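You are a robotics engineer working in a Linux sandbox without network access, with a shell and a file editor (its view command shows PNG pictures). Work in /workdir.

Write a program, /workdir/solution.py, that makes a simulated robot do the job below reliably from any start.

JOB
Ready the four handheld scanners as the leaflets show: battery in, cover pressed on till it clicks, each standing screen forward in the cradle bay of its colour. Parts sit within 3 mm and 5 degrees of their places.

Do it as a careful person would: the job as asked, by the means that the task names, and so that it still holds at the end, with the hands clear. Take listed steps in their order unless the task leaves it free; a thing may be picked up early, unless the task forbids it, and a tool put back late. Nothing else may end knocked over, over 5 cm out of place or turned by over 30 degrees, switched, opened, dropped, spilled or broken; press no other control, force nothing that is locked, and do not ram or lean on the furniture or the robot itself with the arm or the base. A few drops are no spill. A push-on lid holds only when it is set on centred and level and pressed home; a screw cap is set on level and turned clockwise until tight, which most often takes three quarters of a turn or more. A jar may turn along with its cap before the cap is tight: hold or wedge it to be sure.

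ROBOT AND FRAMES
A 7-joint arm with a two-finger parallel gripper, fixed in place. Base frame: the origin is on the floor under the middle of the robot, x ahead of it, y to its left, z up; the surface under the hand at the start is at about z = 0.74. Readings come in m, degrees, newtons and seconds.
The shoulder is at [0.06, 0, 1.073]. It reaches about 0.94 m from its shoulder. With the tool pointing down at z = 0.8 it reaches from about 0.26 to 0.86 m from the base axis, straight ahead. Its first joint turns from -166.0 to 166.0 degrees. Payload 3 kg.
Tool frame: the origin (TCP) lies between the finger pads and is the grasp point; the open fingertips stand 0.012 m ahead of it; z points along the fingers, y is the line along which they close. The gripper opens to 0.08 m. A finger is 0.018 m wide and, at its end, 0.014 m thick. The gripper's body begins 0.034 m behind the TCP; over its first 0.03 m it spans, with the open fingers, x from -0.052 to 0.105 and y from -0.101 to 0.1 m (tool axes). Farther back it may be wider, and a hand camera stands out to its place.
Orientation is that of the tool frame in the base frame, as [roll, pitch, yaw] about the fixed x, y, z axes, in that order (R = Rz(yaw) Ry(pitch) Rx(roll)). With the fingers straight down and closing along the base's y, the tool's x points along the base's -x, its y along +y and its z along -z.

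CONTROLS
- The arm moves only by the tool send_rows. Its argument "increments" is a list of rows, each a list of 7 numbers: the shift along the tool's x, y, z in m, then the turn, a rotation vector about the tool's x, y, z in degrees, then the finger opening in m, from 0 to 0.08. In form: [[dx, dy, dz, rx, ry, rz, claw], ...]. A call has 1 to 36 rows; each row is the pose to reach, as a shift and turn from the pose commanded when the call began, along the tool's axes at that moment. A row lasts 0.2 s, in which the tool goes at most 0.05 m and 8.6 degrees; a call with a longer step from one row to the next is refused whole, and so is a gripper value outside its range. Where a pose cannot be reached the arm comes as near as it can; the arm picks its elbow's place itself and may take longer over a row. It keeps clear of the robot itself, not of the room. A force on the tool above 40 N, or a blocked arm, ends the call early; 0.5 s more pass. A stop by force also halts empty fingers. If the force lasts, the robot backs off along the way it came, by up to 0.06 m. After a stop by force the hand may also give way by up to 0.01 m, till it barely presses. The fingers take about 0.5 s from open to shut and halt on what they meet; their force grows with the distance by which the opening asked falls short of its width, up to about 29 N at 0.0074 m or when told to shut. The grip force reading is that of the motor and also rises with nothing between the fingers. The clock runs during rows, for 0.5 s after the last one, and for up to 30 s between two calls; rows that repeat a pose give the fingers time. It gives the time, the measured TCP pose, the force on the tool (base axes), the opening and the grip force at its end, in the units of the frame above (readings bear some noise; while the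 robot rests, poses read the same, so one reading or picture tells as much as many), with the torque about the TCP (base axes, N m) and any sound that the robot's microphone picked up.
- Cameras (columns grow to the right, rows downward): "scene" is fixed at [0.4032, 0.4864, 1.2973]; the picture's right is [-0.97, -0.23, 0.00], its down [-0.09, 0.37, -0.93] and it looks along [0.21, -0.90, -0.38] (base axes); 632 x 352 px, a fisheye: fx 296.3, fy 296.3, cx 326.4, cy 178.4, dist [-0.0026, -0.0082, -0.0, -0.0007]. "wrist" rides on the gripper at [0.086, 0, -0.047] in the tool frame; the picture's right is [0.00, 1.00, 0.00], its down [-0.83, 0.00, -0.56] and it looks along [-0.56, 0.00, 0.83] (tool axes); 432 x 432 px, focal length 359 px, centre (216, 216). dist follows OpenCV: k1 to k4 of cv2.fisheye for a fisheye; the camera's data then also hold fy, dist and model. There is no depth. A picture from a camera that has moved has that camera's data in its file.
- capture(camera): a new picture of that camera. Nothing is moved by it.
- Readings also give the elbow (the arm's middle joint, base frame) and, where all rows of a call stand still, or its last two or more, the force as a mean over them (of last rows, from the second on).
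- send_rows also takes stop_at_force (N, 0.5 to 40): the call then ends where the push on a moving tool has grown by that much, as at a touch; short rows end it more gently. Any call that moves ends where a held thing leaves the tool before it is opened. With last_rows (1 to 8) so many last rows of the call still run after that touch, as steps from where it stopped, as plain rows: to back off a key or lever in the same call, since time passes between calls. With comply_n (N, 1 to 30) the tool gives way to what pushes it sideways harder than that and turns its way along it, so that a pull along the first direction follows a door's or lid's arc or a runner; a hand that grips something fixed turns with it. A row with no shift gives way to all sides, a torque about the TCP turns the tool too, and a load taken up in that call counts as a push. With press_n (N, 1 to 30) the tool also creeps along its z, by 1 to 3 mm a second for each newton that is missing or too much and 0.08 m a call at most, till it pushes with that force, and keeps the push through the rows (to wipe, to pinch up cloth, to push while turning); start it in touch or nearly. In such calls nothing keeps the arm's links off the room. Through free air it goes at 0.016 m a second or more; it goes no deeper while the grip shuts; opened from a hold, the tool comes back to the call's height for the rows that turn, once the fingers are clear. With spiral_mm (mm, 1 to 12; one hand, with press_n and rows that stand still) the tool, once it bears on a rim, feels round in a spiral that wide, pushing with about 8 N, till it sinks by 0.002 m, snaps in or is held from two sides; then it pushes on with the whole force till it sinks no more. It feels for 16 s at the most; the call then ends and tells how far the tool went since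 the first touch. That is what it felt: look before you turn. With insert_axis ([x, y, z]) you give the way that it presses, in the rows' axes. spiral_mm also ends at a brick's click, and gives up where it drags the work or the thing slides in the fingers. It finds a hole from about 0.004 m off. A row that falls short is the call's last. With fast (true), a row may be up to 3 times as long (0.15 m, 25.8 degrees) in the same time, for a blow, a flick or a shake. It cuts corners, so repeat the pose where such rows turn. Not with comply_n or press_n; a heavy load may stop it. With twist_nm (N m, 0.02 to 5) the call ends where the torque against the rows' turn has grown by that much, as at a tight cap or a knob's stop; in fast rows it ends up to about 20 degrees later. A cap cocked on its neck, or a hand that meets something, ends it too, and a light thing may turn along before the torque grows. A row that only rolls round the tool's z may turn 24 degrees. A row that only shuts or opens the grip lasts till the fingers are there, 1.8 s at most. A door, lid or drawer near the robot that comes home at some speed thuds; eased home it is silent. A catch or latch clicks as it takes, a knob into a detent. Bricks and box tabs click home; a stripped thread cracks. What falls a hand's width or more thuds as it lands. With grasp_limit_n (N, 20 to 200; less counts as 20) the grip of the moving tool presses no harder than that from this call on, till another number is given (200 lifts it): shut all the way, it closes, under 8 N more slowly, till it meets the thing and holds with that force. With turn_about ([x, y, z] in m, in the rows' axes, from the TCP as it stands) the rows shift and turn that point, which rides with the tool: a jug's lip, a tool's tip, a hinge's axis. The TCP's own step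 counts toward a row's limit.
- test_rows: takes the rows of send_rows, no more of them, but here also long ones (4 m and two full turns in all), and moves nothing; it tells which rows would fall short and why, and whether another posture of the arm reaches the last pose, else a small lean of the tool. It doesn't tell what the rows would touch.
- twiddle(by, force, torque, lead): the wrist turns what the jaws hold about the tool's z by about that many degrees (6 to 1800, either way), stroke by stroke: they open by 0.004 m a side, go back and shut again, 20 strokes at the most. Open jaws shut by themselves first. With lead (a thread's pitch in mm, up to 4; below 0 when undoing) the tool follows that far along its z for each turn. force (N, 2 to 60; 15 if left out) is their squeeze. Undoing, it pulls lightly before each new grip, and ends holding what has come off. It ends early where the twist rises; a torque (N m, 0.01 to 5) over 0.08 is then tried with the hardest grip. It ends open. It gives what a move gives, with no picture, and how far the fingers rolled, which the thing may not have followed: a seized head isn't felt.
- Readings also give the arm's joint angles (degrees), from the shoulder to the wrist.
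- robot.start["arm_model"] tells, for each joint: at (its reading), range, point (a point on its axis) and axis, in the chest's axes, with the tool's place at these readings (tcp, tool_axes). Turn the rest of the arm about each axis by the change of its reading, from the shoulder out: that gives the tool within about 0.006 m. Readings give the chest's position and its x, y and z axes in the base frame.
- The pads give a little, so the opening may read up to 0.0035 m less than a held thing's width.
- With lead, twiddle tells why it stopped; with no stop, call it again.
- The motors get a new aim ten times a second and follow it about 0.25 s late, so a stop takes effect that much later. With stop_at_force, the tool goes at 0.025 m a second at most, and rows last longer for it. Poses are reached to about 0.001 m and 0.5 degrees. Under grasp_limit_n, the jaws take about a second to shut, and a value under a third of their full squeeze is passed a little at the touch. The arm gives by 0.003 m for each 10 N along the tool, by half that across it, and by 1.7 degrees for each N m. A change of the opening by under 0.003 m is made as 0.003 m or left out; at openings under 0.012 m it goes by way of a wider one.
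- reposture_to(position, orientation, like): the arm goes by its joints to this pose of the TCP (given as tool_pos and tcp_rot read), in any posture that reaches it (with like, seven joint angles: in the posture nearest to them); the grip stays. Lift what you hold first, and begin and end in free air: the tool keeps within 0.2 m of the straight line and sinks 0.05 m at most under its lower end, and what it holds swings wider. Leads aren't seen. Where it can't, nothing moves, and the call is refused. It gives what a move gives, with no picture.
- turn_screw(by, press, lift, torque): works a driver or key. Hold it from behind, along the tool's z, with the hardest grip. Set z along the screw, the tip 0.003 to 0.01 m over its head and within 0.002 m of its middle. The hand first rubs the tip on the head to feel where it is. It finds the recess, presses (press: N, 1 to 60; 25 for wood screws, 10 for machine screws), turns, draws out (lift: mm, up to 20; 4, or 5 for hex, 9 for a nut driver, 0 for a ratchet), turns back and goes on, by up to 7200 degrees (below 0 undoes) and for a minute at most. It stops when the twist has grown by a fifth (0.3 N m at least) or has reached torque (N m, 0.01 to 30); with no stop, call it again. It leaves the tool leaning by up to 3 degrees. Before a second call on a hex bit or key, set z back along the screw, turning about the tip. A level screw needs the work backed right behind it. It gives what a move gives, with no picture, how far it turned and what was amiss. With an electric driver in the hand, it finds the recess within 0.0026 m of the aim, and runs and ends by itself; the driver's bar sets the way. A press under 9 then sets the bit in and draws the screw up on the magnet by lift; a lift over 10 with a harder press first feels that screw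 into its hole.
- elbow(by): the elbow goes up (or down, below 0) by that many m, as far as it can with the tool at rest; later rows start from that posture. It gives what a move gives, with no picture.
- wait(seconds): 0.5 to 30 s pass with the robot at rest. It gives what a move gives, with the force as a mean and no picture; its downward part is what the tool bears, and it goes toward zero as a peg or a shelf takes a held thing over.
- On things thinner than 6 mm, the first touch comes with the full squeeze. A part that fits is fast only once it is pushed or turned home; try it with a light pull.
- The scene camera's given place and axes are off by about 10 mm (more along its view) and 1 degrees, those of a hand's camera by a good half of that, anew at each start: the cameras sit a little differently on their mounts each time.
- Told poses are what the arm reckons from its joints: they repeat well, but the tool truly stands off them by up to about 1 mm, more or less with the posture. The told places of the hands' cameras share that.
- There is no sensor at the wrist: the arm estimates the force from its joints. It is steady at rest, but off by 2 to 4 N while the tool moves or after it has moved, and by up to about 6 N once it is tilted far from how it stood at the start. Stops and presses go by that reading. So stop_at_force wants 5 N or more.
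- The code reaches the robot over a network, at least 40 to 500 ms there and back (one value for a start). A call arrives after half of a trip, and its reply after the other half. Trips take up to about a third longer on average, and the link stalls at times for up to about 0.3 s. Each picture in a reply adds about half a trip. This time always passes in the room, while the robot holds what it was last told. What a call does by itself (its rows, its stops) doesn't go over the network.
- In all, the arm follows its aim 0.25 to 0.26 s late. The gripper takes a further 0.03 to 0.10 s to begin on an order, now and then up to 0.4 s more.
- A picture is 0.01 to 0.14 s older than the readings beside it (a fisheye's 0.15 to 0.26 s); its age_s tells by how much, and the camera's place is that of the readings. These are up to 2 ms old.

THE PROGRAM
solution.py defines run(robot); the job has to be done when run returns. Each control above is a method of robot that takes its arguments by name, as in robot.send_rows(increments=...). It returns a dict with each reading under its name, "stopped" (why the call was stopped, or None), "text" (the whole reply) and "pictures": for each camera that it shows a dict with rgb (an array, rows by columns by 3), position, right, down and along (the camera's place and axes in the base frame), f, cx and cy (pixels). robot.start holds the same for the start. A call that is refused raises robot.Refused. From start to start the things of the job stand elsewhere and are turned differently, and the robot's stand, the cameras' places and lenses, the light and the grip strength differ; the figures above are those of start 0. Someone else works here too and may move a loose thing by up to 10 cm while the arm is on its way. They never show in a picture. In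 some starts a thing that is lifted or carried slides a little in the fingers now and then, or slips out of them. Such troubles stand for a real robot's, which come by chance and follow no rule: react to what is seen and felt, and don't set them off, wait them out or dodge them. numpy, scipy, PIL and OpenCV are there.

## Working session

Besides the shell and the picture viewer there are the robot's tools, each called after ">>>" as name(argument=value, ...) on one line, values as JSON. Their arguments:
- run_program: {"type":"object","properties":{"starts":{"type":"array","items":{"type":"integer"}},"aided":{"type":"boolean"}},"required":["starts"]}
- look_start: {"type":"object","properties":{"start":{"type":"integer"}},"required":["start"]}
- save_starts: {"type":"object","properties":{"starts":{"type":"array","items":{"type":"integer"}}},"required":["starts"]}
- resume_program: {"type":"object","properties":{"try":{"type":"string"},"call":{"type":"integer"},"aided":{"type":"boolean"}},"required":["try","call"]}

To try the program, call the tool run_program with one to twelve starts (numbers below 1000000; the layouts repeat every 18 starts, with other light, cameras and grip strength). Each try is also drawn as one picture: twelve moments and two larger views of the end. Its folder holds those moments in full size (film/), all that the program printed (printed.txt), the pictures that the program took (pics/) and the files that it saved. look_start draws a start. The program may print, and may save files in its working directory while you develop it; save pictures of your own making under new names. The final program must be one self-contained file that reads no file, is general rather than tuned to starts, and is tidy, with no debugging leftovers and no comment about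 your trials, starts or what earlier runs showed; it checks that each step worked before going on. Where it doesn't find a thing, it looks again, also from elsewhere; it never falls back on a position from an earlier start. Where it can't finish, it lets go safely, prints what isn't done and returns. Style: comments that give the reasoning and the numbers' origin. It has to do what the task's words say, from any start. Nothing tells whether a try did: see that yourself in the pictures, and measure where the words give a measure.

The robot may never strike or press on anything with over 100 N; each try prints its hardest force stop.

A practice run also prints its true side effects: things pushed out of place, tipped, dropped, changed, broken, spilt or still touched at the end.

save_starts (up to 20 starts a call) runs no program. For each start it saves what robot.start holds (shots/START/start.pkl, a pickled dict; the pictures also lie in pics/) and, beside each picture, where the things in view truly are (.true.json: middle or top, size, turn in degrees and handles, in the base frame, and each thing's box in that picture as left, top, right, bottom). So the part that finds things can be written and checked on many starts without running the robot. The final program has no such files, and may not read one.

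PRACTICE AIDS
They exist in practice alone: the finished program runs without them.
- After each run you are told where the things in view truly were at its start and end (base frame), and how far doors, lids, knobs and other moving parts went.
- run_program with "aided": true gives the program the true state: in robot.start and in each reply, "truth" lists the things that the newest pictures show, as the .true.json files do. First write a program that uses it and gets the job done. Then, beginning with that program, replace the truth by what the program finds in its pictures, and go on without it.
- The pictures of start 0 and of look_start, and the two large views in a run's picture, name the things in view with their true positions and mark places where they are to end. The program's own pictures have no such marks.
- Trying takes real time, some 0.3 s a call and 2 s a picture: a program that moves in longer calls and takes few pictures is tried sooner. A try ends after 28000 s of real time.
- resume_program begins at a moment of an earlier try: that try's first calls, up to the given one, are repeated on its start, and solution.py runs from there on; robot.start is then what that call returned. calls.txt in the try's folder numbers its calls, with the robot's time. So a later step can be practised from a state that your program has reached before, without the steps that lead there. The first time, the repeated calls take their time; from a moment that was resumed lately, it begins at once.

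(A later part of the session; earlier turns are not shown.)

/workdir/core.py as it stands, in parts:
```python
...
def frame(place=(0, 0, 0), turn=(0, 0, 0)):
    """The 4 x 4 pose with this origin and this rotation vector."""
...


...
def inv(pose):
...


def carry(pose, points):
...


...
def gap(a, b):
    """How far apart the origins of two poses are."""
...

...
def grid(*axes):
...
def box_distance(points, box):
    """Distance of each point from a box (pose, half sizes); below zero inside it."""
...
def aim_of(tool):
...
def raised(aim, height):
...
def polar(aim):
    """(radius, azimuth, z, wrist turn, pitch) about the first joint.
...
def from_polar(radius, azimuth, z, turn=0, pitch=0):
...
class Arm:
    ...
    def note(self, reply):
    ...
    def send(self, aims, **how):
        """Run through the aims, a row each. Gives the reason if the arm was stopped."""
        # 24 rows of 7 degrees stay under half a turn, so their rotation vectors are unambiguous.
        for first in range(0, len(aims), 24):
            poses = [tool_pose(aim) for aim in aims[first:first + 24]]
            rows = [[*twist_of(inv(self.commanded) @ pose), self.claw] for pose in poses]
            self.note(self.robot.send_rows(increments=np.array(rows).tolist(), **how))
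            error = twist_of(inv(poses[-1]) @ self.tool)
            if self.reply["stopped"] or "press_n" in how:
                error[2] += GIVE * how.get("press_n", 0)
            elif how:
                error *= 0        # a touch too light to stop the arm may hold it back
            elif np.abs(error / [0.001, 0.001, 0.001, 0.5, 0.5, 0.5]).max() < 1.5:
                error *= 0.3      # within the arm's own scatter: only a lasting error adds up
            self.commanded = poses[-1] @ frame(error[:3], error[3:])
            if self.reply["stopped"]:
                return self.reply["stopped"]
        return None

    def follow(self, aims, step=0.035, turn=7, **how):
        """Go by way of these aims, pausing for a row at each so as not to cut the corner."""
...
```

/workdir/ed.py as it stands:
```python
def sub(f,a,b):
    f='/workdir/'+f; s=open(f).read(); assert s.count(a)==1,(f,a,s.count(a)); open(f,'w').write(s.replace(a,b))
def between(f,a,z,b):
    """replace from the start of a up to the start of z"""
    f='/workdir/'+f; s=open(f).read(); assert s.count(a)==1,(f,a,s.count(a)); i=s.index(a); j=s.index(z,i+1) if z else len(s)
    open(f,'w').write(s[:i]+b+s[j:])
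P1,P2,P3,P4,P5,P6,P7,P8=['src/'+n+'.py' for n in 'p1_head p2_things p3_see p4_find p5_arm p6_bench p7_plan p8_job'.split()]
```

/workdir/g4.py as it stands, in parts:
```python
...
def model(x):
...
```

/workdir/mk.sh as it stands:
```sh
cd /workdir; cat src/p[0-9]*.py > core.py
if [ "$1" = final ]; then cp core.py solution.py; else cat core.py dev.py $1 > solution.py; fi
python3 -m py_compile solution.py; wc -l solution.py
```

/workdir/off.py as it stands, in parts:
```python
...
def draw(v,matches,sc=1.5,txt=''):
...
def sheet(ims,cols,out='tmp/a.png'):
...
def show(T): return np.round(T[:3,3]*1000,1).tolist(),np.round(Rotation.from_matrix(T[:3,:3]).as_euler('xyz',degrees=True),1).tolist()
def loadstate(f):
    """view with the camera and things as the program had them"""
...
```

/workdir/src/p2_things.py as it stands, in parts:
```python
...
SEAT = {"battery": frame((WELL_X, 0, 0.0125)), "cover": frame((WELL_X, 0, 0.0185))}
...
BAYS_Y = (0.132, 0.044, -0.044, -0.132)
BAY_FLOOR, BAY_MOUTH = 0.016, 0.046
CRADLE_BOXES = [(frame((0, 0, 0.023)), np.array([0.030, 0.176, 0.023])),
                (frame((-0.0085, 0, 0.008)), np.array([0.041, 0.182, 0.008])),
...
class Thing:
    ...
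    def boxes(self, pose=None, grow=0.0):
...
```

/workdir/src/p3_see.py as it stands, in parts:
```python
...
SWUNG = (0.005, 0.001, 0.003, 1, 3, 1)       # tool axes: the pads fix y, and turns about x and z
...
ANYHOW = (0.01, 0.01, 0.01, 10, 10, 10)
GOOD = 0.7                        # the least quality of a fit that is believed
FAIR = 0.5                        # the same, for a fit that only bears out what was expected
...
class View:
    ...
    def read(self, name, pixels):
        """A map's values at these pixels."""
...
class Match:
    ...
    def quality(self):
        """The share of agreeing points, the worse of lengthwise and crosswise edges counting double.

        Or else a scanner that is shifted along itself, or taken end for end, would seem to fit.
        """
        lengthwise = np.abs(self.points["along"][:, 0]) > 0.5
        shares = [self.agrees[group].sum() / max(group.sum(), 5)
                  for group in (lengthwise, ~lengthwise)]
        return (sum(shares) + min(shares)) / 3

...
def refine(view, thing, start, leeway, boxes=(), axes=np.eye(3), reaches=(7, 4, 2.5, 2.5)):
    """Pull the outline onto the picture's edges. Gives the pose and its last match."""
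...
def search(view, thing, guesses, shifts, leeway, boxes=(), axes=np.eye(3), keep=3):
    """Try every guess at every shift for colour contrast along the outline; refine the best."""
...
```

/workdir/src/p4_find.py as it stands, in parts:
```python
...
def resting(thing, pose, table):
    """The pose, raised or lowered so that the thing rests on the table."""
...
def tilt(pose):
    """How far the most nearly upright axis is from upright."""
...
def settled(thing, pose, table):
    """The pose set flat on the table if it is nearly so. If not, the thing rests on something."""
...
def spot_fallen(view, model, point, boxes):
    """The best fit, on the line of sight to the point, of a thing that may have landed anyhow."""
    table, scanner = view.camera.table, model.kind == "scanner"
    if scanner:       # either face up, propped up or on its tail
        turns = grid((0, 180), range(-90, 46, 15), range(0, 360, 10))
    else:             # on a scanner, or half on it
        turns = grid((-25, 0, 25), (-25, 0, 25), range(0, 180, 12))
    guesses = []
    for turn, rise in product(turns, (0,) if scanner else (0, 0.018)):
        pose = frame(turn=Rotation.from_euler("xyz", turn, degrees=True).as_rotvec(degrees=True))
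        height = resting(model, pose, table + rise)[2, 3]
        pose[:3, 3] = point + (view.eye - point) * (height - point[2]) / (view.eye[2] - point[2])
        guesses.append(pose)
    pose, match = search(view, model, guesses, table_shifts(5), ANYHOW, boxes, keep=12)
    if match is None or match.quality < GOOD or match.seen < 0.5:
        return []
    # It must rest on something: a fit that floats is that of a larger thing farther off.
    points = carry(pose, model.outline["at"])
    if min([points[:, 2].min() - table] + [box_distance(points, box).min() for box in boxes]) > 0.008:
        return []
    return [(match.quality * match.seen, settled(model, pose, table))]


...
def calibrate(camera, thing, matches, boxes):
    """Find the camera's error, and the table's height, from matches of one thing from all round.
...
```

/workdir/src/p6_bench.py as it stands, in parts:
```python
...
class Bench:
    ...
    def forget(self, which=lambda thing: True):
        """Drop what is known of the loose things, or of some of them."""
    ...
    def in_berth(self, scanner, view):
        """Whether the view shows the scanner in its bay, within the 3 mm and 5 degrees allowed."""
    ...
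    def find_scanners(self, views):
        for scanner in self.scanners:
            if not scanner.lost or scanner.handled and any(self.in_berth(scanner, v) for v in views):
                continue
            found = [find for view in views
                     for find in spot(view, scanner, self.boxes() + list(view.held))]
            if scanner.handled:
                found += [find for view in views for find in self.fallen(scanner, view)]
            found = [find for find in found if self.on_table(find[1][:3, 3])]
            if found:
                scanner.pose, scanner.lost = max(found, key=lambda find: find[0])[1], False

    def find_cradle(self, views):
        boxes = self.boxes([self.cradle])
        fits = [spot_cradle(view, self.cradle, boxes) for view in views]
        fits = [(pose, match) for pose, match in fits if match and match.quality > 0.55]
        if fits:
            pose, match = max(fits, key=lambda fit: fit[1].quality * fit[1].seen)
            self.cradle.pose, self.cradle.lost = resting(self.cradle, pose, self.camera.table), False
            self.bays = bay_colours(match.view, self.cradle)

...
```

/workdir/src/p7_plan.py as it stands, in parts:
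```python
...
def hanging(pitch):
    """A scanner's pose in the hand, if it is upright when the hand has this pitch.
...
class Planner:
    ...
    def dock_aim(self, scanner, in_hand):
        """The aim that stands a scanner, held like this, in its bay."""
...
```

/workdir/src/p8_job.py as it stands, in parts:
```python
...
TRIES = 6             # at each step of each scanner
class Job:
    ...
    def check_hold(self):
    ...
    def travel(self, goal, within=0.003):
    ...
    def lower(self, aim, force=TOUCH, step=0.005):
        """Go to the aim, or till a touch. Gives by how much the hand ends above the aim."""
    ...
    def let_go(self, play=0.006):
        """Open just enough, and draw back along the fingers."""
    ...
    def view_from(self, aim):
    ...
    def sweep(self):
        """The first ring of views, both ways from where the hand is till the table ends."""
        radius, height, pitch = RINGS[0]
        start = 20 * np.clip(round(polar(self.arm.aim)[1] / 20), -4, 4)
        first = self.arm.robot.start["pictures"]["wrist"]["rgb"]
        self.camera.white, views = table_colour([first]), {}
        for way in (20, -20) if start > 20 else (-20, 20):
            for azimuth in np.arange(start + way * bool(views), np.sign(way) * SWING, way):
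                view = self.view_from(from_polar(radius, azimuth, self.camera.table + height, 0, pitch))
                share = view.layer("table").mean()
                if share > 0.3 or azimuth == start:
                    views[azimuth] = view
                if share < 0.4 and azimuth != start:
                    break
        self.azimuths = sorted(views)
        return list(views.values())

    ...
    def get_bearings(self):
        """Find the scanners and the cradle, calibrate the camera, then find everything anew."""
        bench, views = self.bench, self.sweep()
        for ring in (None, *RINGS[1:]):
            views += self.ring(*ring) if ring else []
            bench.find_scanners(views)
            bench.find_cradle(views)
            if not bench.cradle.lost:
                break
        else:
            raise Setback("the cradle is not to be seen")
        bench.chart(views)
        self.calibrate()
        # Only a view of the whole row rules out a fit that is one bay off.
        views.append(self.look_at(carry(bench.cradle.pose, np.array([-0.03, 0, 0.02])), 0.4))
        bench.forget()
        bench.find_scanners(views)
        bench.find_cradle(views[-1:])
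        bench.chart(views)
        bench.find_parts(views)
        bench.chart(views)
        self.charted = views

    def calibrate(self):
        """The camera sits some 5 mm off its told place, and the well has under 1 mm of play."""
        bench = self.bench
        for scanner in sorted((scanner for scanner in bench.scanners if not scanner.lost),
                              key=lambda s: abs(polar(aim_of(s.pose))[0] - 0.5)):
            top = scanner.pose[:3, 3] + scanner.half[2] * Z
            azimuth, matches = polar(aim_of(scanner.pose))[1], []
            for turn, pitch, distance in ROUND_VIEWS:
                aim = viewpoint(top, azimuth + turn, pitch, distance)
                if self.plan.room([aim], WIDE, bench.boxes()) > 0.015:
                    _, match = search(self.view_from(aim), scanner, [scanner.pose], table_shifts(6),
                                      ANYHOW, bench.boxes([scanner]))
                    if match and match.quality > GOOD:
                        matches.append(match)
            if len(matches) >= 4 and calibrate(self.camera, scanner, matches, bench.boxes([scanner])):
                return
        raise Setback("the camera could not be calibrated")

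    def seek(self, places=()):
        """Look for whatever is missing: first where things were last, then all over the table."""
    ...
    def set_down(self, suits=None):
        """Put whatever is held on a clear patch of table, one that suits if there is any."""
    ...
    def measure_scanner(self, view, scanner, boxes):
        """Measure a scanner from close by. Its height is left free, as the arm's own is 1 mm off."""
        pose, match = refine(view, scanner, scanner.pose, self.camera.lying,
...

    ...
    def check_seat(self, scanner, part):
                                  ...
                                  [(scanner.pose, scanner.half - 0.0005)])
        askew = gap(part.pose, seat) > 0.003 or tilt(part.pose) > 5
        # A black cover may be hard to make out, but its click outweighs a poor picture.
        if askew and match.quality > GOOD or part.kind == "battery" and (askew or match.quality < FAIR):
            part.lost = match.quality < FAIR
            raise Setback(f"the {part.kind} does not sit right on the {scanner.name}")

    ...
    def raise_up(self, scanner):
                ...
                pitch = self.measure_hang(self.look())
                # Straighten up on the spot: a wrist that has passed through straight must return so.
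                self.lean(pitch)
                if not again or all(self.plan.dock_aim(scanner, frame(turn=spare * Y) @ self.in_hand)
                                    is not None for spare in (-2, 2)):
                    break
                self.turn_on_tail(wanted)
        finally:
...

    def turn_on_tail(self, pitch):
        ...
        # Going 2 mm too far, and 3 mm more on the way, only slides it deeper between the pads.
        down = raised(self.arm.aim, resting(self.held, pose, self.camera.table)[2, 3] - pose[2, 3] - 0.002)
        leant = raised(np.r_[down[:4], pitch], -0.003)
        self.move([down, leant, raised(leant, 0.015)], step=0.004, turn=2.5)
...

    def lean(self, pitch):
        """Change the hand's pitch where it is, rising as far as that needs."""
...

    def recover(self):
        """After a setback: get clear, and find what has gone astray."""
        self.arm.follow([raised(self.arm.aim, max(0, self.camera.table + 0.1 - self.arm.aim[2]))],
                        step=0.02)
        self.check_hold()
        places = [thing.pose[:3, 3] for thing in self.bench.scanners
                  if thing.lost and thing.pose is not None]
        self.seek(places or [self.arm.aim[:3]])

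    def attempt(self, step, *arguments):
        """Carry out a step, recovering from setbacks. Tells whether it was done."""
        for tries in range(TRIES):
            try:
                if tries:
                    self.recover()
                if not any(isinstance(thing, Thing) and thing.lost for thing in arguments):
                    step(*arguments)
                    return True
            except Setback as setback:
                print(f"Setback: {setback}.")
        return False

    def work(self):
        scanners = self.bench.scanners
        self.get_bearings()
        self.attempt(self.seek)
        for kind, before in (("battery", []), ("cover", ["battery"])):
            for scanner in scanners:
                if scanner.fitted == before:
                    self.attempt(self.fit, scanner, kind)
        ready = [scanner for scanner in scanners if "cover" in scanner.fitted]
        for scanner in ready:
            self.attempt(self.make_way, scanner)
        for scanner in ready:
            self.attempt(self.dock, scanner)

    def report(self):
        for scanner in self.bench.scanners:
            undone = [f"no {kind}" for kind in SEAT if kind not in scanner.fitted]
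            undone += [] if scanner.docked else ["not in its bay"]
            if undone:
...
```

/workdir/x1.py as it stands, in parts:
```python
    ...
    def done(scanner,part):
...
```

View /workdir/tmp/a.png

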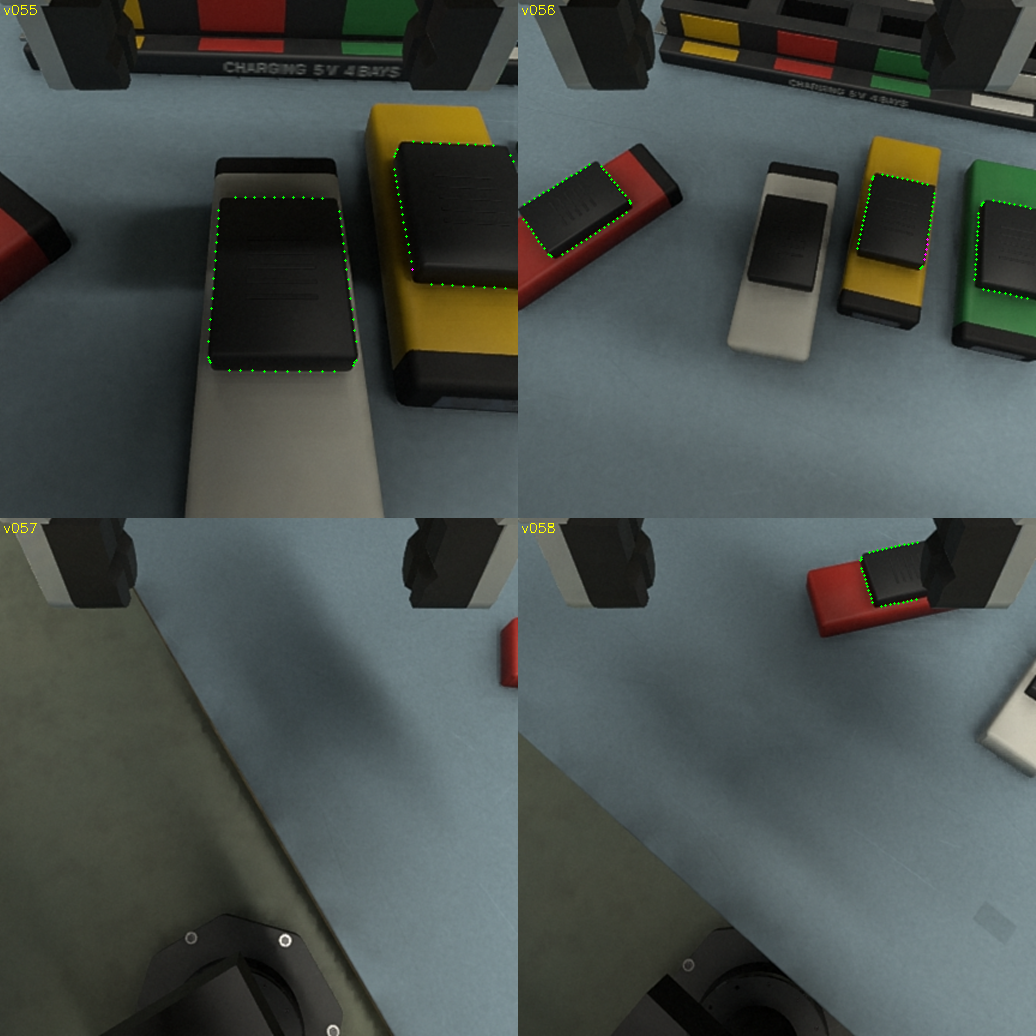

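```bash
cd /workdir; cat > tmp/e.py <<'E'
exec(open('/workdir/ed.py').read())
sub(P2,"BAY_FLOOR, BAY_MOUTH = 0.016, 0.046\n","BAY_FLOOR = 0.016\n")
sub(P3,'''        """The share of agreeing points, the worse of lengthwise and crosswise edges counting double.
''','''        """The share of agreeing points; the worse of lengthwise and crosswise edges counts double.
''')
sub(P4,'''    if match is None or match.quality < GOOD or match.seen < 0.5:
        return []
    # It must rest on something: a fit that floats is that of a larger thing farther off.
    points = carry(pose, model.outline["at"])
    if min([points[:, 2].min() - table] + [box_distance(points, box).min() for box in boxes]) > 0.008:
        return []
    return [(match.quality * match.seen, settled(model, pose, table))]
''','''    # With all six ways free, a part of an outline fits almost anything.
    if match is None or match.quality < GOOD or match.quality * match.seen < 0.62:
        return []
    # It must rest on something: a fit that floats is that of a larger thing farther off.
    points = carry(pose, model.outline["at"])
    gaps = [points[:, 2].min() - table] + [box_distance(points, box).min() for box in boxes]
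    return [(match.quality * match.seen, settled(model, pose, table))] if min(gaps) < 0.008 else []
''')
sub(P6,'''            if not scanner.lost or scanner.handled and any(self.in_berth(scanner, v) for v in views):
                continue
''','''            if not scanner.lost:
                continue
            if scanner.handled and any(self.in_berth(scanner, view) for view in views):
                continue
''')
sub(P6,'''            self.cradle.pose, self.cradle.lost = resting(self.cradle, pose, self.camera.table), False
''','''            self.cradle.pose = resting(self.cradle, pose, self.camera.table)
            self.cradle.lost = False
''')
sub(P5,'''            self.note(self.robot.send_rows(increments=np.array(rows).tolist(), **how))
''','''            try:
                self.note(self.robot.send_rows(increments=np.array(rows).tolist(), **how))
            except self.robot.Refused as refusal:
                self.commanded = self.tool
                return str(refusal)
''')
sub(P8,'''                view = self.view_from(from_polar(radius, azimuth, self.camera.table + height, 0, pitch))
''','''                aim = from_polar(radius, azimuth, self.camera.table + height, 0, pitch)
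                view = self.view_from(aim)
''')
sub(P8,'''        bench, views = self.bench, self.sweep()
''','''        bench, views = self.bench, self.sweep()
        bench.forget()
''')
sub(P8,'''            azimuth, matches = polar(aim_of(scanner.pose))[1], []
''','''            azimuth, others, matches = polar(aim_of(scanner.pose))[1], bench.boxes([scanner]), []
''')
sub(P8,'''                                      ANYHOW, bench.boxes([scanner]))
''','''                                      ANYHOW, others)
''')
sub(P8,'''calibrate(self.camera, scanner, matches, bench.boxes([scanner])):''','''calibrate(self.camera, scanner, matches, others):''')
sub(P8,'''"""Measure a scanner from close by. Its height is left free, as the arm's own is 1 mm off."""''','''"""Measure a scanner from close by. Its height is left free, as the arm's is 1 mm off."""''')
sub(P8,'''        if askew and match.quality > GOOD or part.kind == "battery" and (askew or match.quality < FAIR):
            part.lost = match.quality < FAIR
''','''        if (askew and match.quality > GOOD) if part.kind == "cover" else (askew or unseen):
            part.lost = unseen
''')
sub(P8,'''        askew = gap(part.pose, seat) > 0.003 or tilt(part.pose) > 5
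''','''        askew, unseen = gap(part.pose, seat) > 0.003 or tilt(part.pose) > 5, match.quality < FAIR
''')
sub(P8,'''                # Straighten up on the spot: a wrist that has passed through straight must return so.
                self.lean(pitch)
                if not again or all(self.plan.dock_aim(scanner, frame(turn=spare * Y) @ self.in_hand)
                                    is not None for spare in (-2, 2)):
                    break
''','''                # Upright on the spot: a wrist that has passed through straight must return so.
                self.lean(pitch)
                holds = [frame(turn=spare * Y) @ self.in_hand for spare in (-2, 2)]
                if not again or all(self.plan.dock_aim(scanner, h) is not None for h in holds):
                    break
''')
sub(P8,'''        down = raised(self.arm.aim, resting(self.held, pose, self.camera.table)[2, 3] - pose[2, 3] - 0.002)
''','''        down = raised(self.arm.aim, -gap(resting(self.held, pose, self.camera.table), pose) - 0.002)
''')
between(P8,"    def recover(self):",None,'''    def recover(self):
        """After a setback: get clear, and find what has gone astray."""
        self.arm.follow([raised(self.arm.aim, max(0, self.camera.table + 0.1 - self.arm.aim[2]))],
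                        step=0.02)
        self.check_hold()
        places = [thing.pose[:3, 3] for thing in self.bench.scanners
                  if thing.lost and thing.pose is not None]
        if self.charted:
            self.seek(places or [self.arm.aim[:3]])

    def attempt(self, step, *arguments):
        """Carry out a step, recovering from setbacks. Tells whether it was done."""
        for tries in range(TRIES):
            try:
                if tries:
                    self.recover()
                if not any(isinstance(thing, Thing) and thing.lost for thing in arguments):
                    step(*arguments)
                    return True
            except Setback as setback:
                print(f"Setback: {setback}.")
        return False

    def work(self):
        scanners = self.bench.scanners
        self.attempt(self.seek)
        for kind, before in (("battery", []), ("cover", ["battery"])):
            for scanner in scanners:
                if scanner.fitted == before:
                    self.attempt(self.fit, scanner, kind)
        ready = [scanner for scanner in scanners if "cover" in scanner.fitted]
        for scanner in ready:
            self.attempt(self.make_way, scanner)
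        for scanner in ready:
            self.attempt(self.dock, scanner)

    def stand_back(self):
        """End with empty fingers, well above everything."""
        with suppress(Setback):
            self.set_down()
        with suppress(Setback):
            if self.held:         # with no clear patch to be had, it goes on whatever is below
                self.lower(np.r_[self.arm.aim[:2], self.camera.table, self.arm.aim[3:]])
                self.let_go()
        self.travel(from_polar(0.45, polar(self.arm.aim)[1], self.camera.table + 0.25), 0.01)

    def report(self):
        for scanner in self.bench.scanners:
            undone = [f"no {kind}" for kind in SEAT if kind not in scanner.fitted]
            undone += [] if scanner.docked else ["not in its bay"]
            if undone:
                print(f"Not done: the {scanner.name} ({', '.join(undone)}).")


def run(robot):
    job = Job(robot)
    if job.attempt(job.get_bearings):
        job.work()
    job.attempt(job.stand_back)
    job.report()
''')
E
python3 tmp/e.py && sh mk.sh; awk 'length>100{print FILENAME": "FNR": "length}' src/*.py
```

```text
1825 solution.py
```

>>> run_program(starts=[8,14,15,16,20,23,5,7,2,0], aided=true)

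```text
start 8: the program ran to its end; ended at 440 s after 270 calls; force stops 0; side effects: none; picture: runs/017_start8/film.png
truly, at the start (base frame, m): yellow handheld scanner middle [0.534, 0.12, 0.752], turned 121.0 degrees; blue battery middle [0.572, 0.323, 0.748], turned 152.0 degrees; red handheld scanner middle [0.62, 0.232, 0.752], turned 90.0 degrees; blue battery middle [0.43, 0.246, 0.748], turned -127.0 degrees; green handheld scanner middle [0.626, -0.023, 0.752], turned 82.0 degrees; blue battery middle [0.504, 0.476, 0.748], turned -88.0 degrees; white handheld scanner middle [0.707, 0.327, 0.752], turned 98.0 degrees; blue battery middle [0.598, 0.419, 0.748], turned -161.0 degrees; black battery cover middle [0.518, -0.142, 0.746], turned 11.0 degrees; black battery cover middle [0.528, -0.238, 0.746], turned -18.0 degrees; black battery cover middle [0.639, -0.114, 0.746], turned -81.0 degrees; black battery cover middle [0.696, -0.215, 0.746], turned 9.0 degrees
truly, at the end (base frame, m): yellow handheld scanner middle [0.78, 0.232, 0.831], turned 90.0 degrees; red handheld scanner middle [0.78, 0.144, 0.831], turned 90.0 degrees; green handheld scanner middle [0.78, 0.056, 0.831], turned 90.0 degrees; white handheld scanner middle [0.781, -0.032, 0.831], turned 90.0 degrees; black battery cover middle [0.799, -0.032, 0.835], turned 90.0 degrees
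Setback: the fingers did not get the battery.

start 14: the program ran to its end; ended at 549 s after 279 calls; force stops 0; side effects: none; picture: runs/017_start14/film.png
truly, at the start (base frame, m): yellow handheld scanner middle [0.599, 0.031, 0.752], turned 105.0 degrees; blue battery middle [0.744, 0.352, 0.748], turned -104.0 degrees; red handheld scanner middle [0.442, 0.282, 0.752], turned 51.0 degrees; blue battery middle [0.742, 0.474, 0.748], turned 20.0 degrees; green handheld scanner middle [0.423, -0.005, 0.752], turned 73.0 degrees; blue battery middle [0.645, 0.401, 0.748], turned 179.0 degrees; white handheld scanner middle [0.617, 0.257, 0.752], turned 150.0 degrees; blue battery middle [0.515, 0.52, 0.748], turned 106.0 degrees; black battery cover middle [0.445, -0.202, 0.746], turned 107.0 degrees; black battery cover middle [0.533, -0.215, 0.746], turned 11.0 degrees; black battery cover middle [0.639, -0.106, 0.746], turned 91.0 degrees; black battery cover middle [0.67, -0.198, 0.746], turned 135.0 degrees
truly, at the end (base frame, m): yellow handheld scanner middle [0.78, 0.232, 0.831], turned 90.0 degrees; red handheld scanner middle [0.78, 0.143, 0.831], turned 90.0 degrees; green handheld scanner middle [0.78, 0.055, 0.831], turned 90.0 degrees; white handheld scanner middle [0.78, -0.032, 0.831], turned 90.0 degrees; black battery cover middle [0.798, 0.232, 0.835], turned 90.0 degrees; black battery cover middle [0.798, 0.143, 0.835], turned 90.0 degrees

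start 15: the program ran to its end; ended at 466 s after 293 calls; force stops 0; side effects: none; picture: runs/017_start15/film.png
truly, at the start (base frame, m): yellow handheld scanner middle [0.602, 0.045, 0.752], turned 90.0 degrees; blue battery middle [0.65, 0.417, 0.748], turned -157.0 degrees; red handheld scanner middle [0.549, 0.277, 0.752], turned -126.0 degrees; blue battery middle [0.679, 0.201, 0.748], turned 180.0 degrees; green handheld scanner middle [0.597, -0.039, 0.752], turned 91.0 degrees; blue battery middle [0.407, 0.328, 0.748], turned -112.0 degrees; white handheld scanner middle [0.558, 0.122, 0.752], turned -87.0 degrees; blue battery middle [0.517, 0.53, 0.748], turned 19.0 degrees; black battery cover middle [0.668, -0.311, 0.746], turned -99.0 degrees; black battery cover middle [0.382, -0.159, 0.746], turned 178.0 degrees; black battery cover middle [0.46, -0.043, 0.746], turned 173.0 degrees; black battery cover middle [0.725, -0.216, 0.746], turned -111.0 degrees
truly, at the end (base frame, m): yellow handheld scanner middle [0.78, 0.231, 0.831], turned 90.0 degrees; red handheld scanner middle [0.779, 0.144, 0.831], turned 90.0 degrees; green handheld scanner middle [0.78, 0.057, 0.831], turned 90.0 degrees; white handheld scanner middle [0.781, -0.031, 0.831], turned 90.0 degrees; black battery cover middle [0.799, 0.057, 0.835], turned -90.0 degrees; black battery cover middle [0.798, 0.144, 0.835], turned 90.0 degrees; black battery cover middle [0.799, -0.031, 0.835], turned 90.0 degrees
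Setback: the fingers did not get the battery.

start 16: the program ran to its end; ended at 468 s after 281 calls; force stops 0; side effects: none; picture: runs/017_start16/film.png
truly, at the start (base frame, m): yellow handheld scanner middle [0.521, 0.365, 0.752], turned -51.0 degrees; blue battery middle [0.233, 0.622, 0.748], turned -7.0 degrees; red handheld scanner middle [0.38, 0.605, 0.752], turned 111.0 degrees; blue battery middle [0.305, 0.466, 0.748], turned 166.0 degrees; green handheld scanner middle [0.544, 0.222, 0.752], turned -48.0 degrees; blue battery middle [0.353, 0.728, 0.748], turned -103.0 degrees; white handheld scanner middle [0.436, 0.473, 0.752], turned 133.0 degrees; blue battery middle [0.276, 0.803, 0.748], turned 9.0 degrees; black battery cover middle [0.768, 0.133, 0.746], turned -143.0 degrees; black battery cover middle [0.685, 0.262, 0.746], turned -51.0 degrees; black battery cover middle [0.728, 0.327, 0.746], turned 41.0 degrees; black battery cover middle [0.79, 0.24, 0.746], turned -89.0 degrees
truly, at the end (base frame, m): yellow handheld scanner middle [0.529, 0.645, 0.831], turned 135.0 degrees; red handheld scanner middle [0.591, 0.583, 0.831], turned 135.0 degrees; green handheld scanner middle [0.653, 0.521, 0.831], turned 135.0 degrees; white handheld scanner middle [0.716, 0.459, 0.831], turned 135.0 degrees

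start 20: the program ran to its end; ended at 554 s after 307 calls; force stops 0; side effects: none; picture: runs/017_start20/film.png
truly, at the start (base frame, m): yellow handheld scanner middle [0.327, 0.386, 0.752], turned -168.0 degrees; blue battery middle [0.126, 0.795, 0.748], turned 146.0 degrees; red handheld scanner middle [0.237, 0.565, 0.752], turned 146.0 degrees; blue battery middle [0.059, 0.701, 0.748], turned -145.0 degrees; green handheld scanner middle [0.455, 0.229, 0.752], turned 93.0 degrees; blue battery middle [0.193, 0.686, 0.748], turned -146.0 degrees; white handheld scanner middle [0.36, 0.658, 0.752], turned 54.0 degrees; blue battery middle [0.214, 0.765, 0.748], turned 69.0 degrees; black battery cover middle [0.657, 0.374, 0.746], turned 133.0 degrees; black battery cover middle [0.745, 0.207, 0.746], turned 129.0 degrees; black battery cover middle [0.567, 0.471, 0.746], turned 26.0 degrees; black battery cover middle [0.732, 0.33, 0.746], turned 74.0 degrees
truly, at the end (base frame, m): yellow handheld scanner middle [0.458, 0.716, 0.831], turned 135.0 degrees; red handheld scanner middle [0.521, 0.654, 0.831], turned 135.0 degrees; green handheld scanner middle [0.583, 0.591, 0.831], turned 135.0 degrees; white handheld scanner middle [0.645, 0.53, 0.831], turned 135.0 degrees; black battery cover middle [0.534, 0.667, 0.835], turned 135.0 degrees; black battery cover middle [0.596, 0.604, 0.835], turned 135.0 degrees
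Setback: the battery slipped out of the fingers.
Setback: the green scanner slipped out of the fingers.

start 23: the program ran to its end; ended at 640 s after 306 calls; force stops 0; side effects: none; picture: runs/017_start23/film.png
truly, at the start (base frame, m): yellow handheld scanner middle [0.416, 0.431, 0.752], turned 143.0 degrees; blue battery middle [0.251, 0.611, 0.748], turned 151.0 degrees; red handheld scanner middle [0.332, 0.577, 0.752], turned -52.0 degrees; blue battery middle [0.088, 0.685, 0.748], turned -177.0 degrees; green handheld scanner middle [0.62, 0.398, 0.752], turned -64.0 degrees; blue battery middle [0.216, 0.818, 0.748], turned 85.0 degrees; white handheld scanner middle [0.407, 0.54, 0.752], turned 135.0 degrees; blue battery middle [0.311, 0.706, 0.748], turned -34.0 degrees; black battery cover middle [0.713, 0.319, 0.746], turned 54.0 degrees; black battery cover middle [0.799, 0.245, 0.746], turned 133.0 degrees; black battery cover middle [0.805, 0.395, 0.746], turned -130.0 degrees; black battery cover middle [0.618, 0.129, 0.746], turned -15.0 degrees
truly, at the end (base frame, m): yellow handheld scanner middle [0.459, 0.716, 0.831], turned 135.0 degrees; red handheld scanner middle [0.521, 0.653, 0.831], turned 135.0 degrees; green handheld scanner middle [0.582, 0.591, 0.831], turned 135.0 degrees; white handheld scanner middle [0.645, 0.53, 0.831], turned 135.0 degrees

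start 5: the program ran to its end; ended at 627 s after 344 calls; force stops 0; side effects: none; picture: runs/017_start5/film.png
truly, at the start (base frame, m): yellow handheld scanner middle [0.416, 0.431, 0.752], turned 143.0 degrees; blue battery middle [0.251, 0.611, 0.748], turned 151.0 degrees; red handheld scanner middle [0.332, 0.577, 0.752], turned -52.0 degrees; blue battery middle [0.088, 0.685, 0.748], turned -177.0 degrees; green handheld scanner middle [0.62, 0.398, 0.752], turned -64.0 degrees; blue battery middle [0.216, 0.818, 0.748], turned 85.0 degrees; white handheld scanner middle [0.407, 0.54, 0.752], turned 135.0 degrees; blue battery middle [0.311, 0.706, 0.748], turned -34.0 degrees; black battery cover middle [0.713, 0.319, 0.746], turned 54.0 degrees; black battery cover middle [0.799, 0.245, 0.746], turned 133.0 degrees; black battery cover middle [0.805, 0.395, 0.746], turned -130.0 degrees; black battery cover middle [0.618, 0.129, 0.746], turned -15.0 degrees
truly, at the end (base frame, m): red handheld scanner middle [0.52, 0.653, 0.831], turned 135.0 degrees; green handheld scanner middle [0.583, 0.591, 0.831], turned 135.0 degrees; white handheld scanner middle [0.645, 0.529, 0.831], turned 135.0 degrees
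Setback: the fingers did not get the cover.

start 7: the program ran to its end; ended at 654 s after 400 calls; force stops 0; side effects: none; picture: runs/017_start7/film.png
truly, at the start (base frame, m): yellow handheld scanner middle [0.441, 0.359, 0.752], turned -44.0 degrees; blue battery middle [0.269, 0.739, 0.748], turned -52.0 degrees; red handheld scanner middle [0.321, 0.598, 0.752], turned -155.0 degrees; blue battery middle [0.164, 0.683, 0.748], turned -150.0 degrees; green handheld scanner middle [0.567, 0.38, 0.752], turned 135.0 degrees; blue battery middle [0.271, 0.501, 0.748], turned 39.0 degrees; white handheld scanner middle [0.386, 0.435, 0.752], turned 141.0 degrees; blue battery middle [0.24, 0.815, 0.748], turned 62.0 degrees; black battery cover middle [0.574, 0.251, 0.746], turned -14.0 degrees; black battery cover middle [0.495, 0.16, 0.746], turned 133.0 degrees; black battery cover middle [0.747, 0.381, 0.746], turned -14.0 degrees; black battery cover middle [0.834, 0.289, 0.746], turned 59.0 degrees
truly, at the end (base frame, m): yellow handheld scanner middle [0.493, 0.68, 0.831], turned 135.0 degrees; red handheld scanner middle [0.556, 0.618, 0.831], turned 135.0 degrees; green handheld scanner middle [0.617, 0.556, 0.831], turned 135.0 degrees; white handheld scanner middle [0.681, 0.493, 0.831], turned 135.0 degrees
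Setback: the fingers did not get the battery.
Setback: the white scanner cannot be made out in the fingers.
Setback: the white scanner cannot be made out in the fingers.
Setback: the white scanner cannot be made out in the fingers.

start 2: the program ran to its end; ended at 490 s after 273 calls; force stops 0; side effects: none; picture: runs/017_start2/film.png
truly, at the start (base frame, m): yellow handheld scanner middle [0.327, 0.386, 0.752], turned -168.0 degrees; blue battery middle [0.126, 0.795, 0.748], turned 146.0 degrees; red handheld scanner middle [0.237, 0.565, 0.752], turned 146.0 degrees; blue battery middle [0.059, 0.701, 0.748], turned -145.0 degrees; green handheld scanner middle [0.455, 0.229, 0.752], turned 93.0 degrees; blue battery middle [0.193, 0.686, 0.748], turned -146.0 degrees; white handheld scanner middle [0.36, 0.658, 0.752], turned 54.0 degrees; blue battery middle [0.214, 0.765, 0.748], turned 69.0 degrees; black battery cover middle [0.657, 0.374, 0.746], turned 133.0 degrees; black battery cover middle [0.745, 0.207, 0.746], turned 129.0 degrees; black battery cover middle [0.567, 0.471, 0.746], turned 26.0 degrees; black battery cover middle [0.732, 0.33, 0.746], turned 74.0 degrees
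truly, at the end (base frame, m): yellow handheld scanner middle [0.459, 0.716, 0.831], turned 135.0 degrees; red handheld scanner middle [0.521, 0.653, 0.831], turned 135.0 degrees; green handheld scanner middle [0.583, 0.591, 0.831], turned 135.0 degrees; white handheld scanner middle [0.645, 0.529, 0.831], turned 135.0 degrees

start 0: the program ran to its end; ended at 467 s after 280 calls; force stops 0; side effects: none; picture: runs/017_start0/film.png
truly, at the start (base frame, m): yellow handheld scanner middle [0.513, 0.062, 0.752], turned -88.0 degrees; blue battery middle [0.507, 0.487, 0.748], turned -6.0 degrees; red handheld scanner middle [0.691, 0.319, 0.752], turned 150.0 degrees; blue battery middle [0.664, 0.45, 0.748], turned 92.0 degrees; green handheld scanner middle [0.628, -0.019, 0.752], turned 87.0 degrees; blue battery middle [0.47, 0.343, 0.748], turned 150.0 degrees; white handheld scanner middle [0.586, 0.15, 0.752], turned 84.0 degrees; blue battery middle [0.574, 0.396, 0.748], turned 175.0 degrees; black battery cover middle [0.429, -0.211, 0.746], turned 28.0 degrees; black battery cover middle [0.609, -0.221, 0.746], turned -104.0 degrees; black battery cover middle [0.557, -0.125, 0.746], turned -132.0 degrees; black battery cover middle [0.767, -0.279, 0.746], turned -38.0 degrees
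truly, at the end (base frame, m): yellow handheld scanner middle [0.781, 0.231, 0.831], turned 89.0 degrees; red handheld scanner middle [0.781, 0.144, 0.831], turned 90.0 degrees; green handheld scanner middle [0.78, 0.056, 0.831], turned 90.0 degrees; white handheld scanner middle [0.779, -0.032, 0.831], turned 90.0 degrees; black battery cover middle [0.799, 0.231, 0.835], turned -91.0 degrees; black battery cover middle [0.798, 0.056, 0.835], turned -90.0 degrees; black battery cover middle [0.799, 0.144, 0.835], turned -90.0 degrees; black battery cover middle [0.798, -0.033, 0.835], turned -90.0 degrees
Setback: the fingers did not get the battery.
```

```bash
cd /workdir; python3 why.py 9 runs/017_start7 | tail -70; grep -c '??' runs/017_*/log.txt
```

```text
===== runs/017_start7
..
SET_DOWN
c34 send 15  [270.3,501.9,844.2] F [0.8,0.4,-0.3] o 0.08 0.1 q [43,23,23,128,-16,32,-51]
LOOK v015 c35
c36 send 2  [270.2,501.9,844.2] F [0.5,0.5,-0.2] o 0.0518 0 q [43,23,23,128,-16,32,-51]
c37 send 18 {saf: 7} [270.1,502.1,763.4] F [-1,-1,-0.4] o 0.0518 0.1 q [49,34,16,126,-22,23,-47]
-> lower [0.1,0.4,0.2] [-0.12,0.2]
-> reach_for ([0.544,67.289,0.763,62.33,0],(0.052),(0.038))
c38 send 2  [270.2,502,763.4] F [0.1,-0.3,-1.6] o 0 16.9 q [49,34,16,125,-22,23,-47]
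c39 send 2  [270.2,502,763.4] F [0,-0.3,-1.7] o 0.0518 0 q [49,34,16,125,-22,23,-47]
!! SETBACK the fingers did not get the battery
..
LOOK v018 c52
?? HELD battery truly off by [1.3,-0.1,4.6] tilt 1 vs 0
..
LOOK v062 c233
?? HELD yellow scanner truly off by [-9,0.2,2.7] tilt 57 vs 63
..
LOOK v067 c261
?? HELD red scanner truly off by [-8.6,0.4,1.3] tilt 57 vs 63
..
LOOK v072 c288
?? HELD green scanner truly off by [-11.5,-0.6,0.6] tilt 53 vs 63
..
LOOK v073 c291
?? HELD green scanner truly off by [6.5,-0.7,-3.5] tilt 98 vs 90
..
LOOK v077 c314
?? HELD white scanner truly off by [-7,-0.1,2.6] tilt 57 vs 63
fit measure_hang white scanner q 0.32 seen 0.85 d ([-0.4,0.5,4.8],[-0.9,3,-0.8]) (T,white han,[-1.4,-2.4,-0.1],141,57)
!! SETBACK the white scanner cannot be made out in the fingers
..
LOOK v078 c318
?? HELD white scanner truly off by [-7,-0.6,2.6] tilt 57 vs 63
..
LOOK v081 c339
?? HELD white scanner truly off by [-5.1,-0.7,2.6] tilt 58 vs 63
fit measure_hang white scanner q 0.40 seen 0.84 d ([1.3,0.6,2],[-0.2,4.2,-0.3]) (T,white han,[-2.7,-3.6,1.2],144,58)
!! SETBACK the white scanner cannot be made out in the fingers
..
LOOK v082 c343
?? HELD white scanner truly off by [-5,-0.3,3] tilt 58 vs 63
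..
LOOK v085 c364
?? HELD white scanner truly off by [-6.6,-1.1,1.1] tilt 58 vs 63
fit measure_hang white scanner q 0.37 seen 0.84 d ([1.6,0.7,3.9],[-0.1,4.4,-0.5]) (T,white han,[-2.3,-2.4,0.3],143,58)
!! SETBACK the white scanner cannot be made out in the fingers
..
LOOK v086 c368
?? HELD white scanner truly off by [-6.5,-0.4,1.6] tilt 58 vs 63
..
LOOK v089 c389
?? HELD white scanner truly off by [-5,-0.9,1.6] tilt 59 vs 63
runs/017_start0/log.txt:5
runs/017_start14/log.txt:2
runs/017_start15/log.txt:3
runs/017_start16/log.txt:7
runs/017_start2/log.txt:5
runs/017_start20/log.txt:7
runs/017_start23/log.txt:4
runs/017_start5/log.txt:2
runs/017_start7/log.txt:12
runs/017_start8/log.txt:4
```

View /workdir/runs/017_start5/film.png

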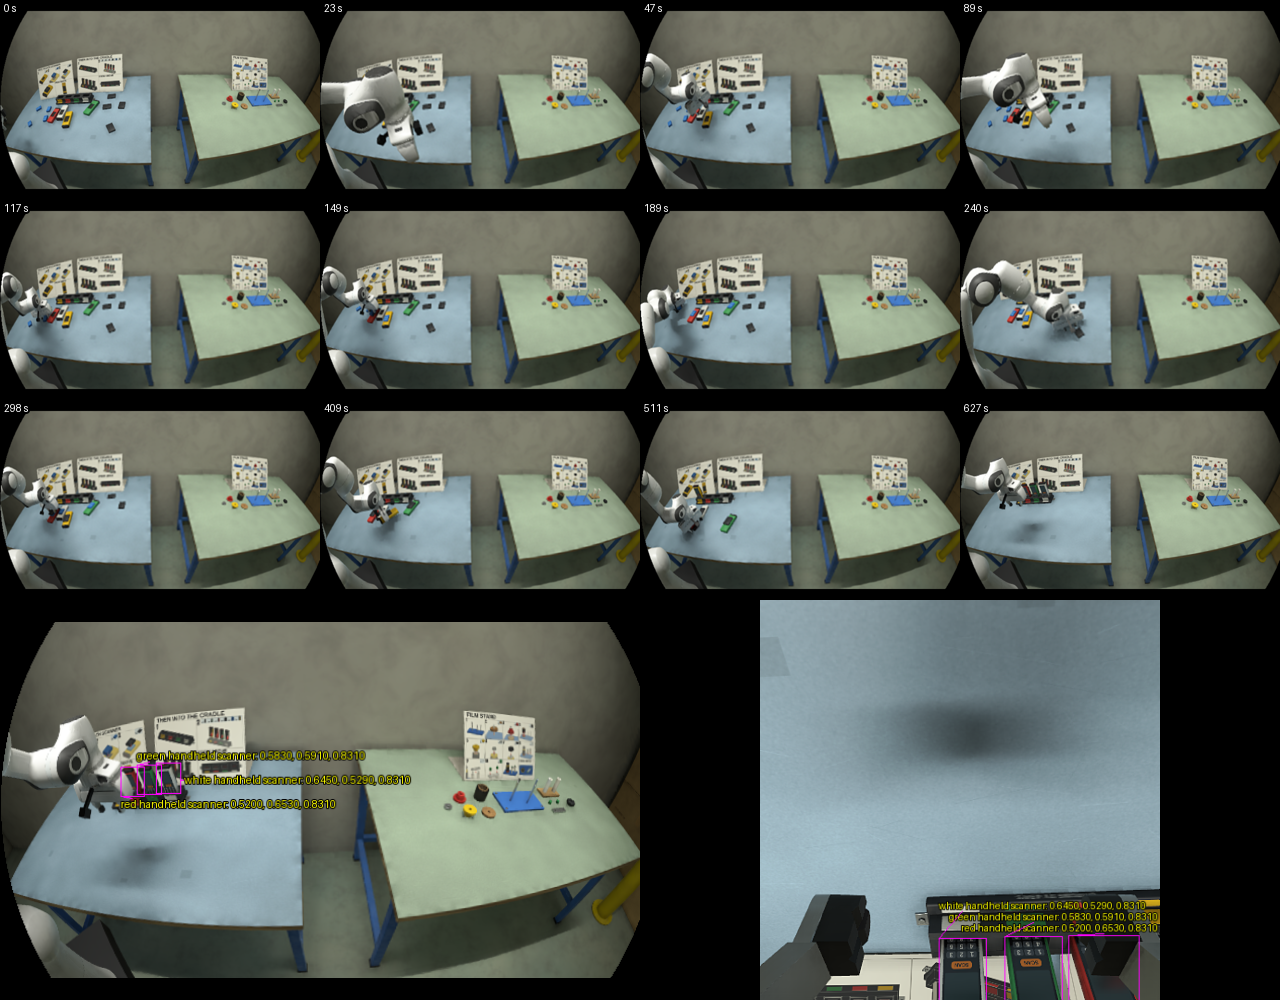

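```bash
cd /workdir; cat > tmp/t2.py <<'E'
exec(open('/workdir/off.py').read())
ims=[]
for n in ('v077','v081','v085','v089'):
    v,b=loadstate('runs/017_start7/'+n+'.pkl'); s=[s for s in b.scanners if s.name==v.heldname][0]
    tool=v.tool; axes=tool[:3,:3]
    pose,m=refine(v,s,tool@v.in_hand,SWUNG,(),axes); print(n,'q %.2f share %.2f'%(m.quality,m.share),show(inv(tool)@pose))
    guesses=[tool@hanging(p) for p in range(-28,41,4)]; shifts=grid(range(-6,7),[0],range(-5,7))*0.002@axes.T
    p2,m2=search(v,s,guesses,shifts,SWUNG,(),axes); print('   q %.2f share %.2f'%(m2.quality,m2.share),show(inv(tool)@p2))
    t=[t for t in v.truth if 'white' in t['name']][0]; print('   truth',np.round(carry(inv(tool),np.array(t['centre']))*1000,1),t['tilt'],aim_of(tool)[4])
    ims.append(draw(v,[m2],1.3))
sheet(ims,2)
E
python3 tmp/t2.py
```

```text
v077 q 0.32 share 0.30 ([13.7, -0.5, 60.1], [-10.5, 85.0, 170.3])
   q 0.44 share 0.46 ([10.2, 0.9, 60.0], [-2.8, 87.9, 177.4])
   truth [11.4 -0.1 61.6] 57 35.10006853376991
v081 q 0.40 share 0.38 ([16.3, -0.6, 58.0], [-5.4, 86.2, 174.8])
   q 0.43 share 0.40 ([14.0, 0.3, 56.2], [73.5, 89.0, -107.7])
   truth [13.3 -0.7 61.6] 58 34.900273977283035
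v085 q 0.37 share 0.35 ([14.3, -0.7, 58.0], [-7.2, 86.3, 172.9])
   q 0.44 share 0.43 ([12.3, 0.1, 55.7], [104.3, 89.0, -76.9])
   truth [11.8 -1.1 60.2] 58 34.80061625825536
v089 q 0.42 share 0.38 ([13.4, 0.8, 60.4], [6.4, 84.4, -174.2])
   q 0.50 share 0.47 ([12.6, 0.5, 59.5], [0.2, 86.2, -179.8])
   truth [13.4 -0.9 60.6] 59 34.8
```

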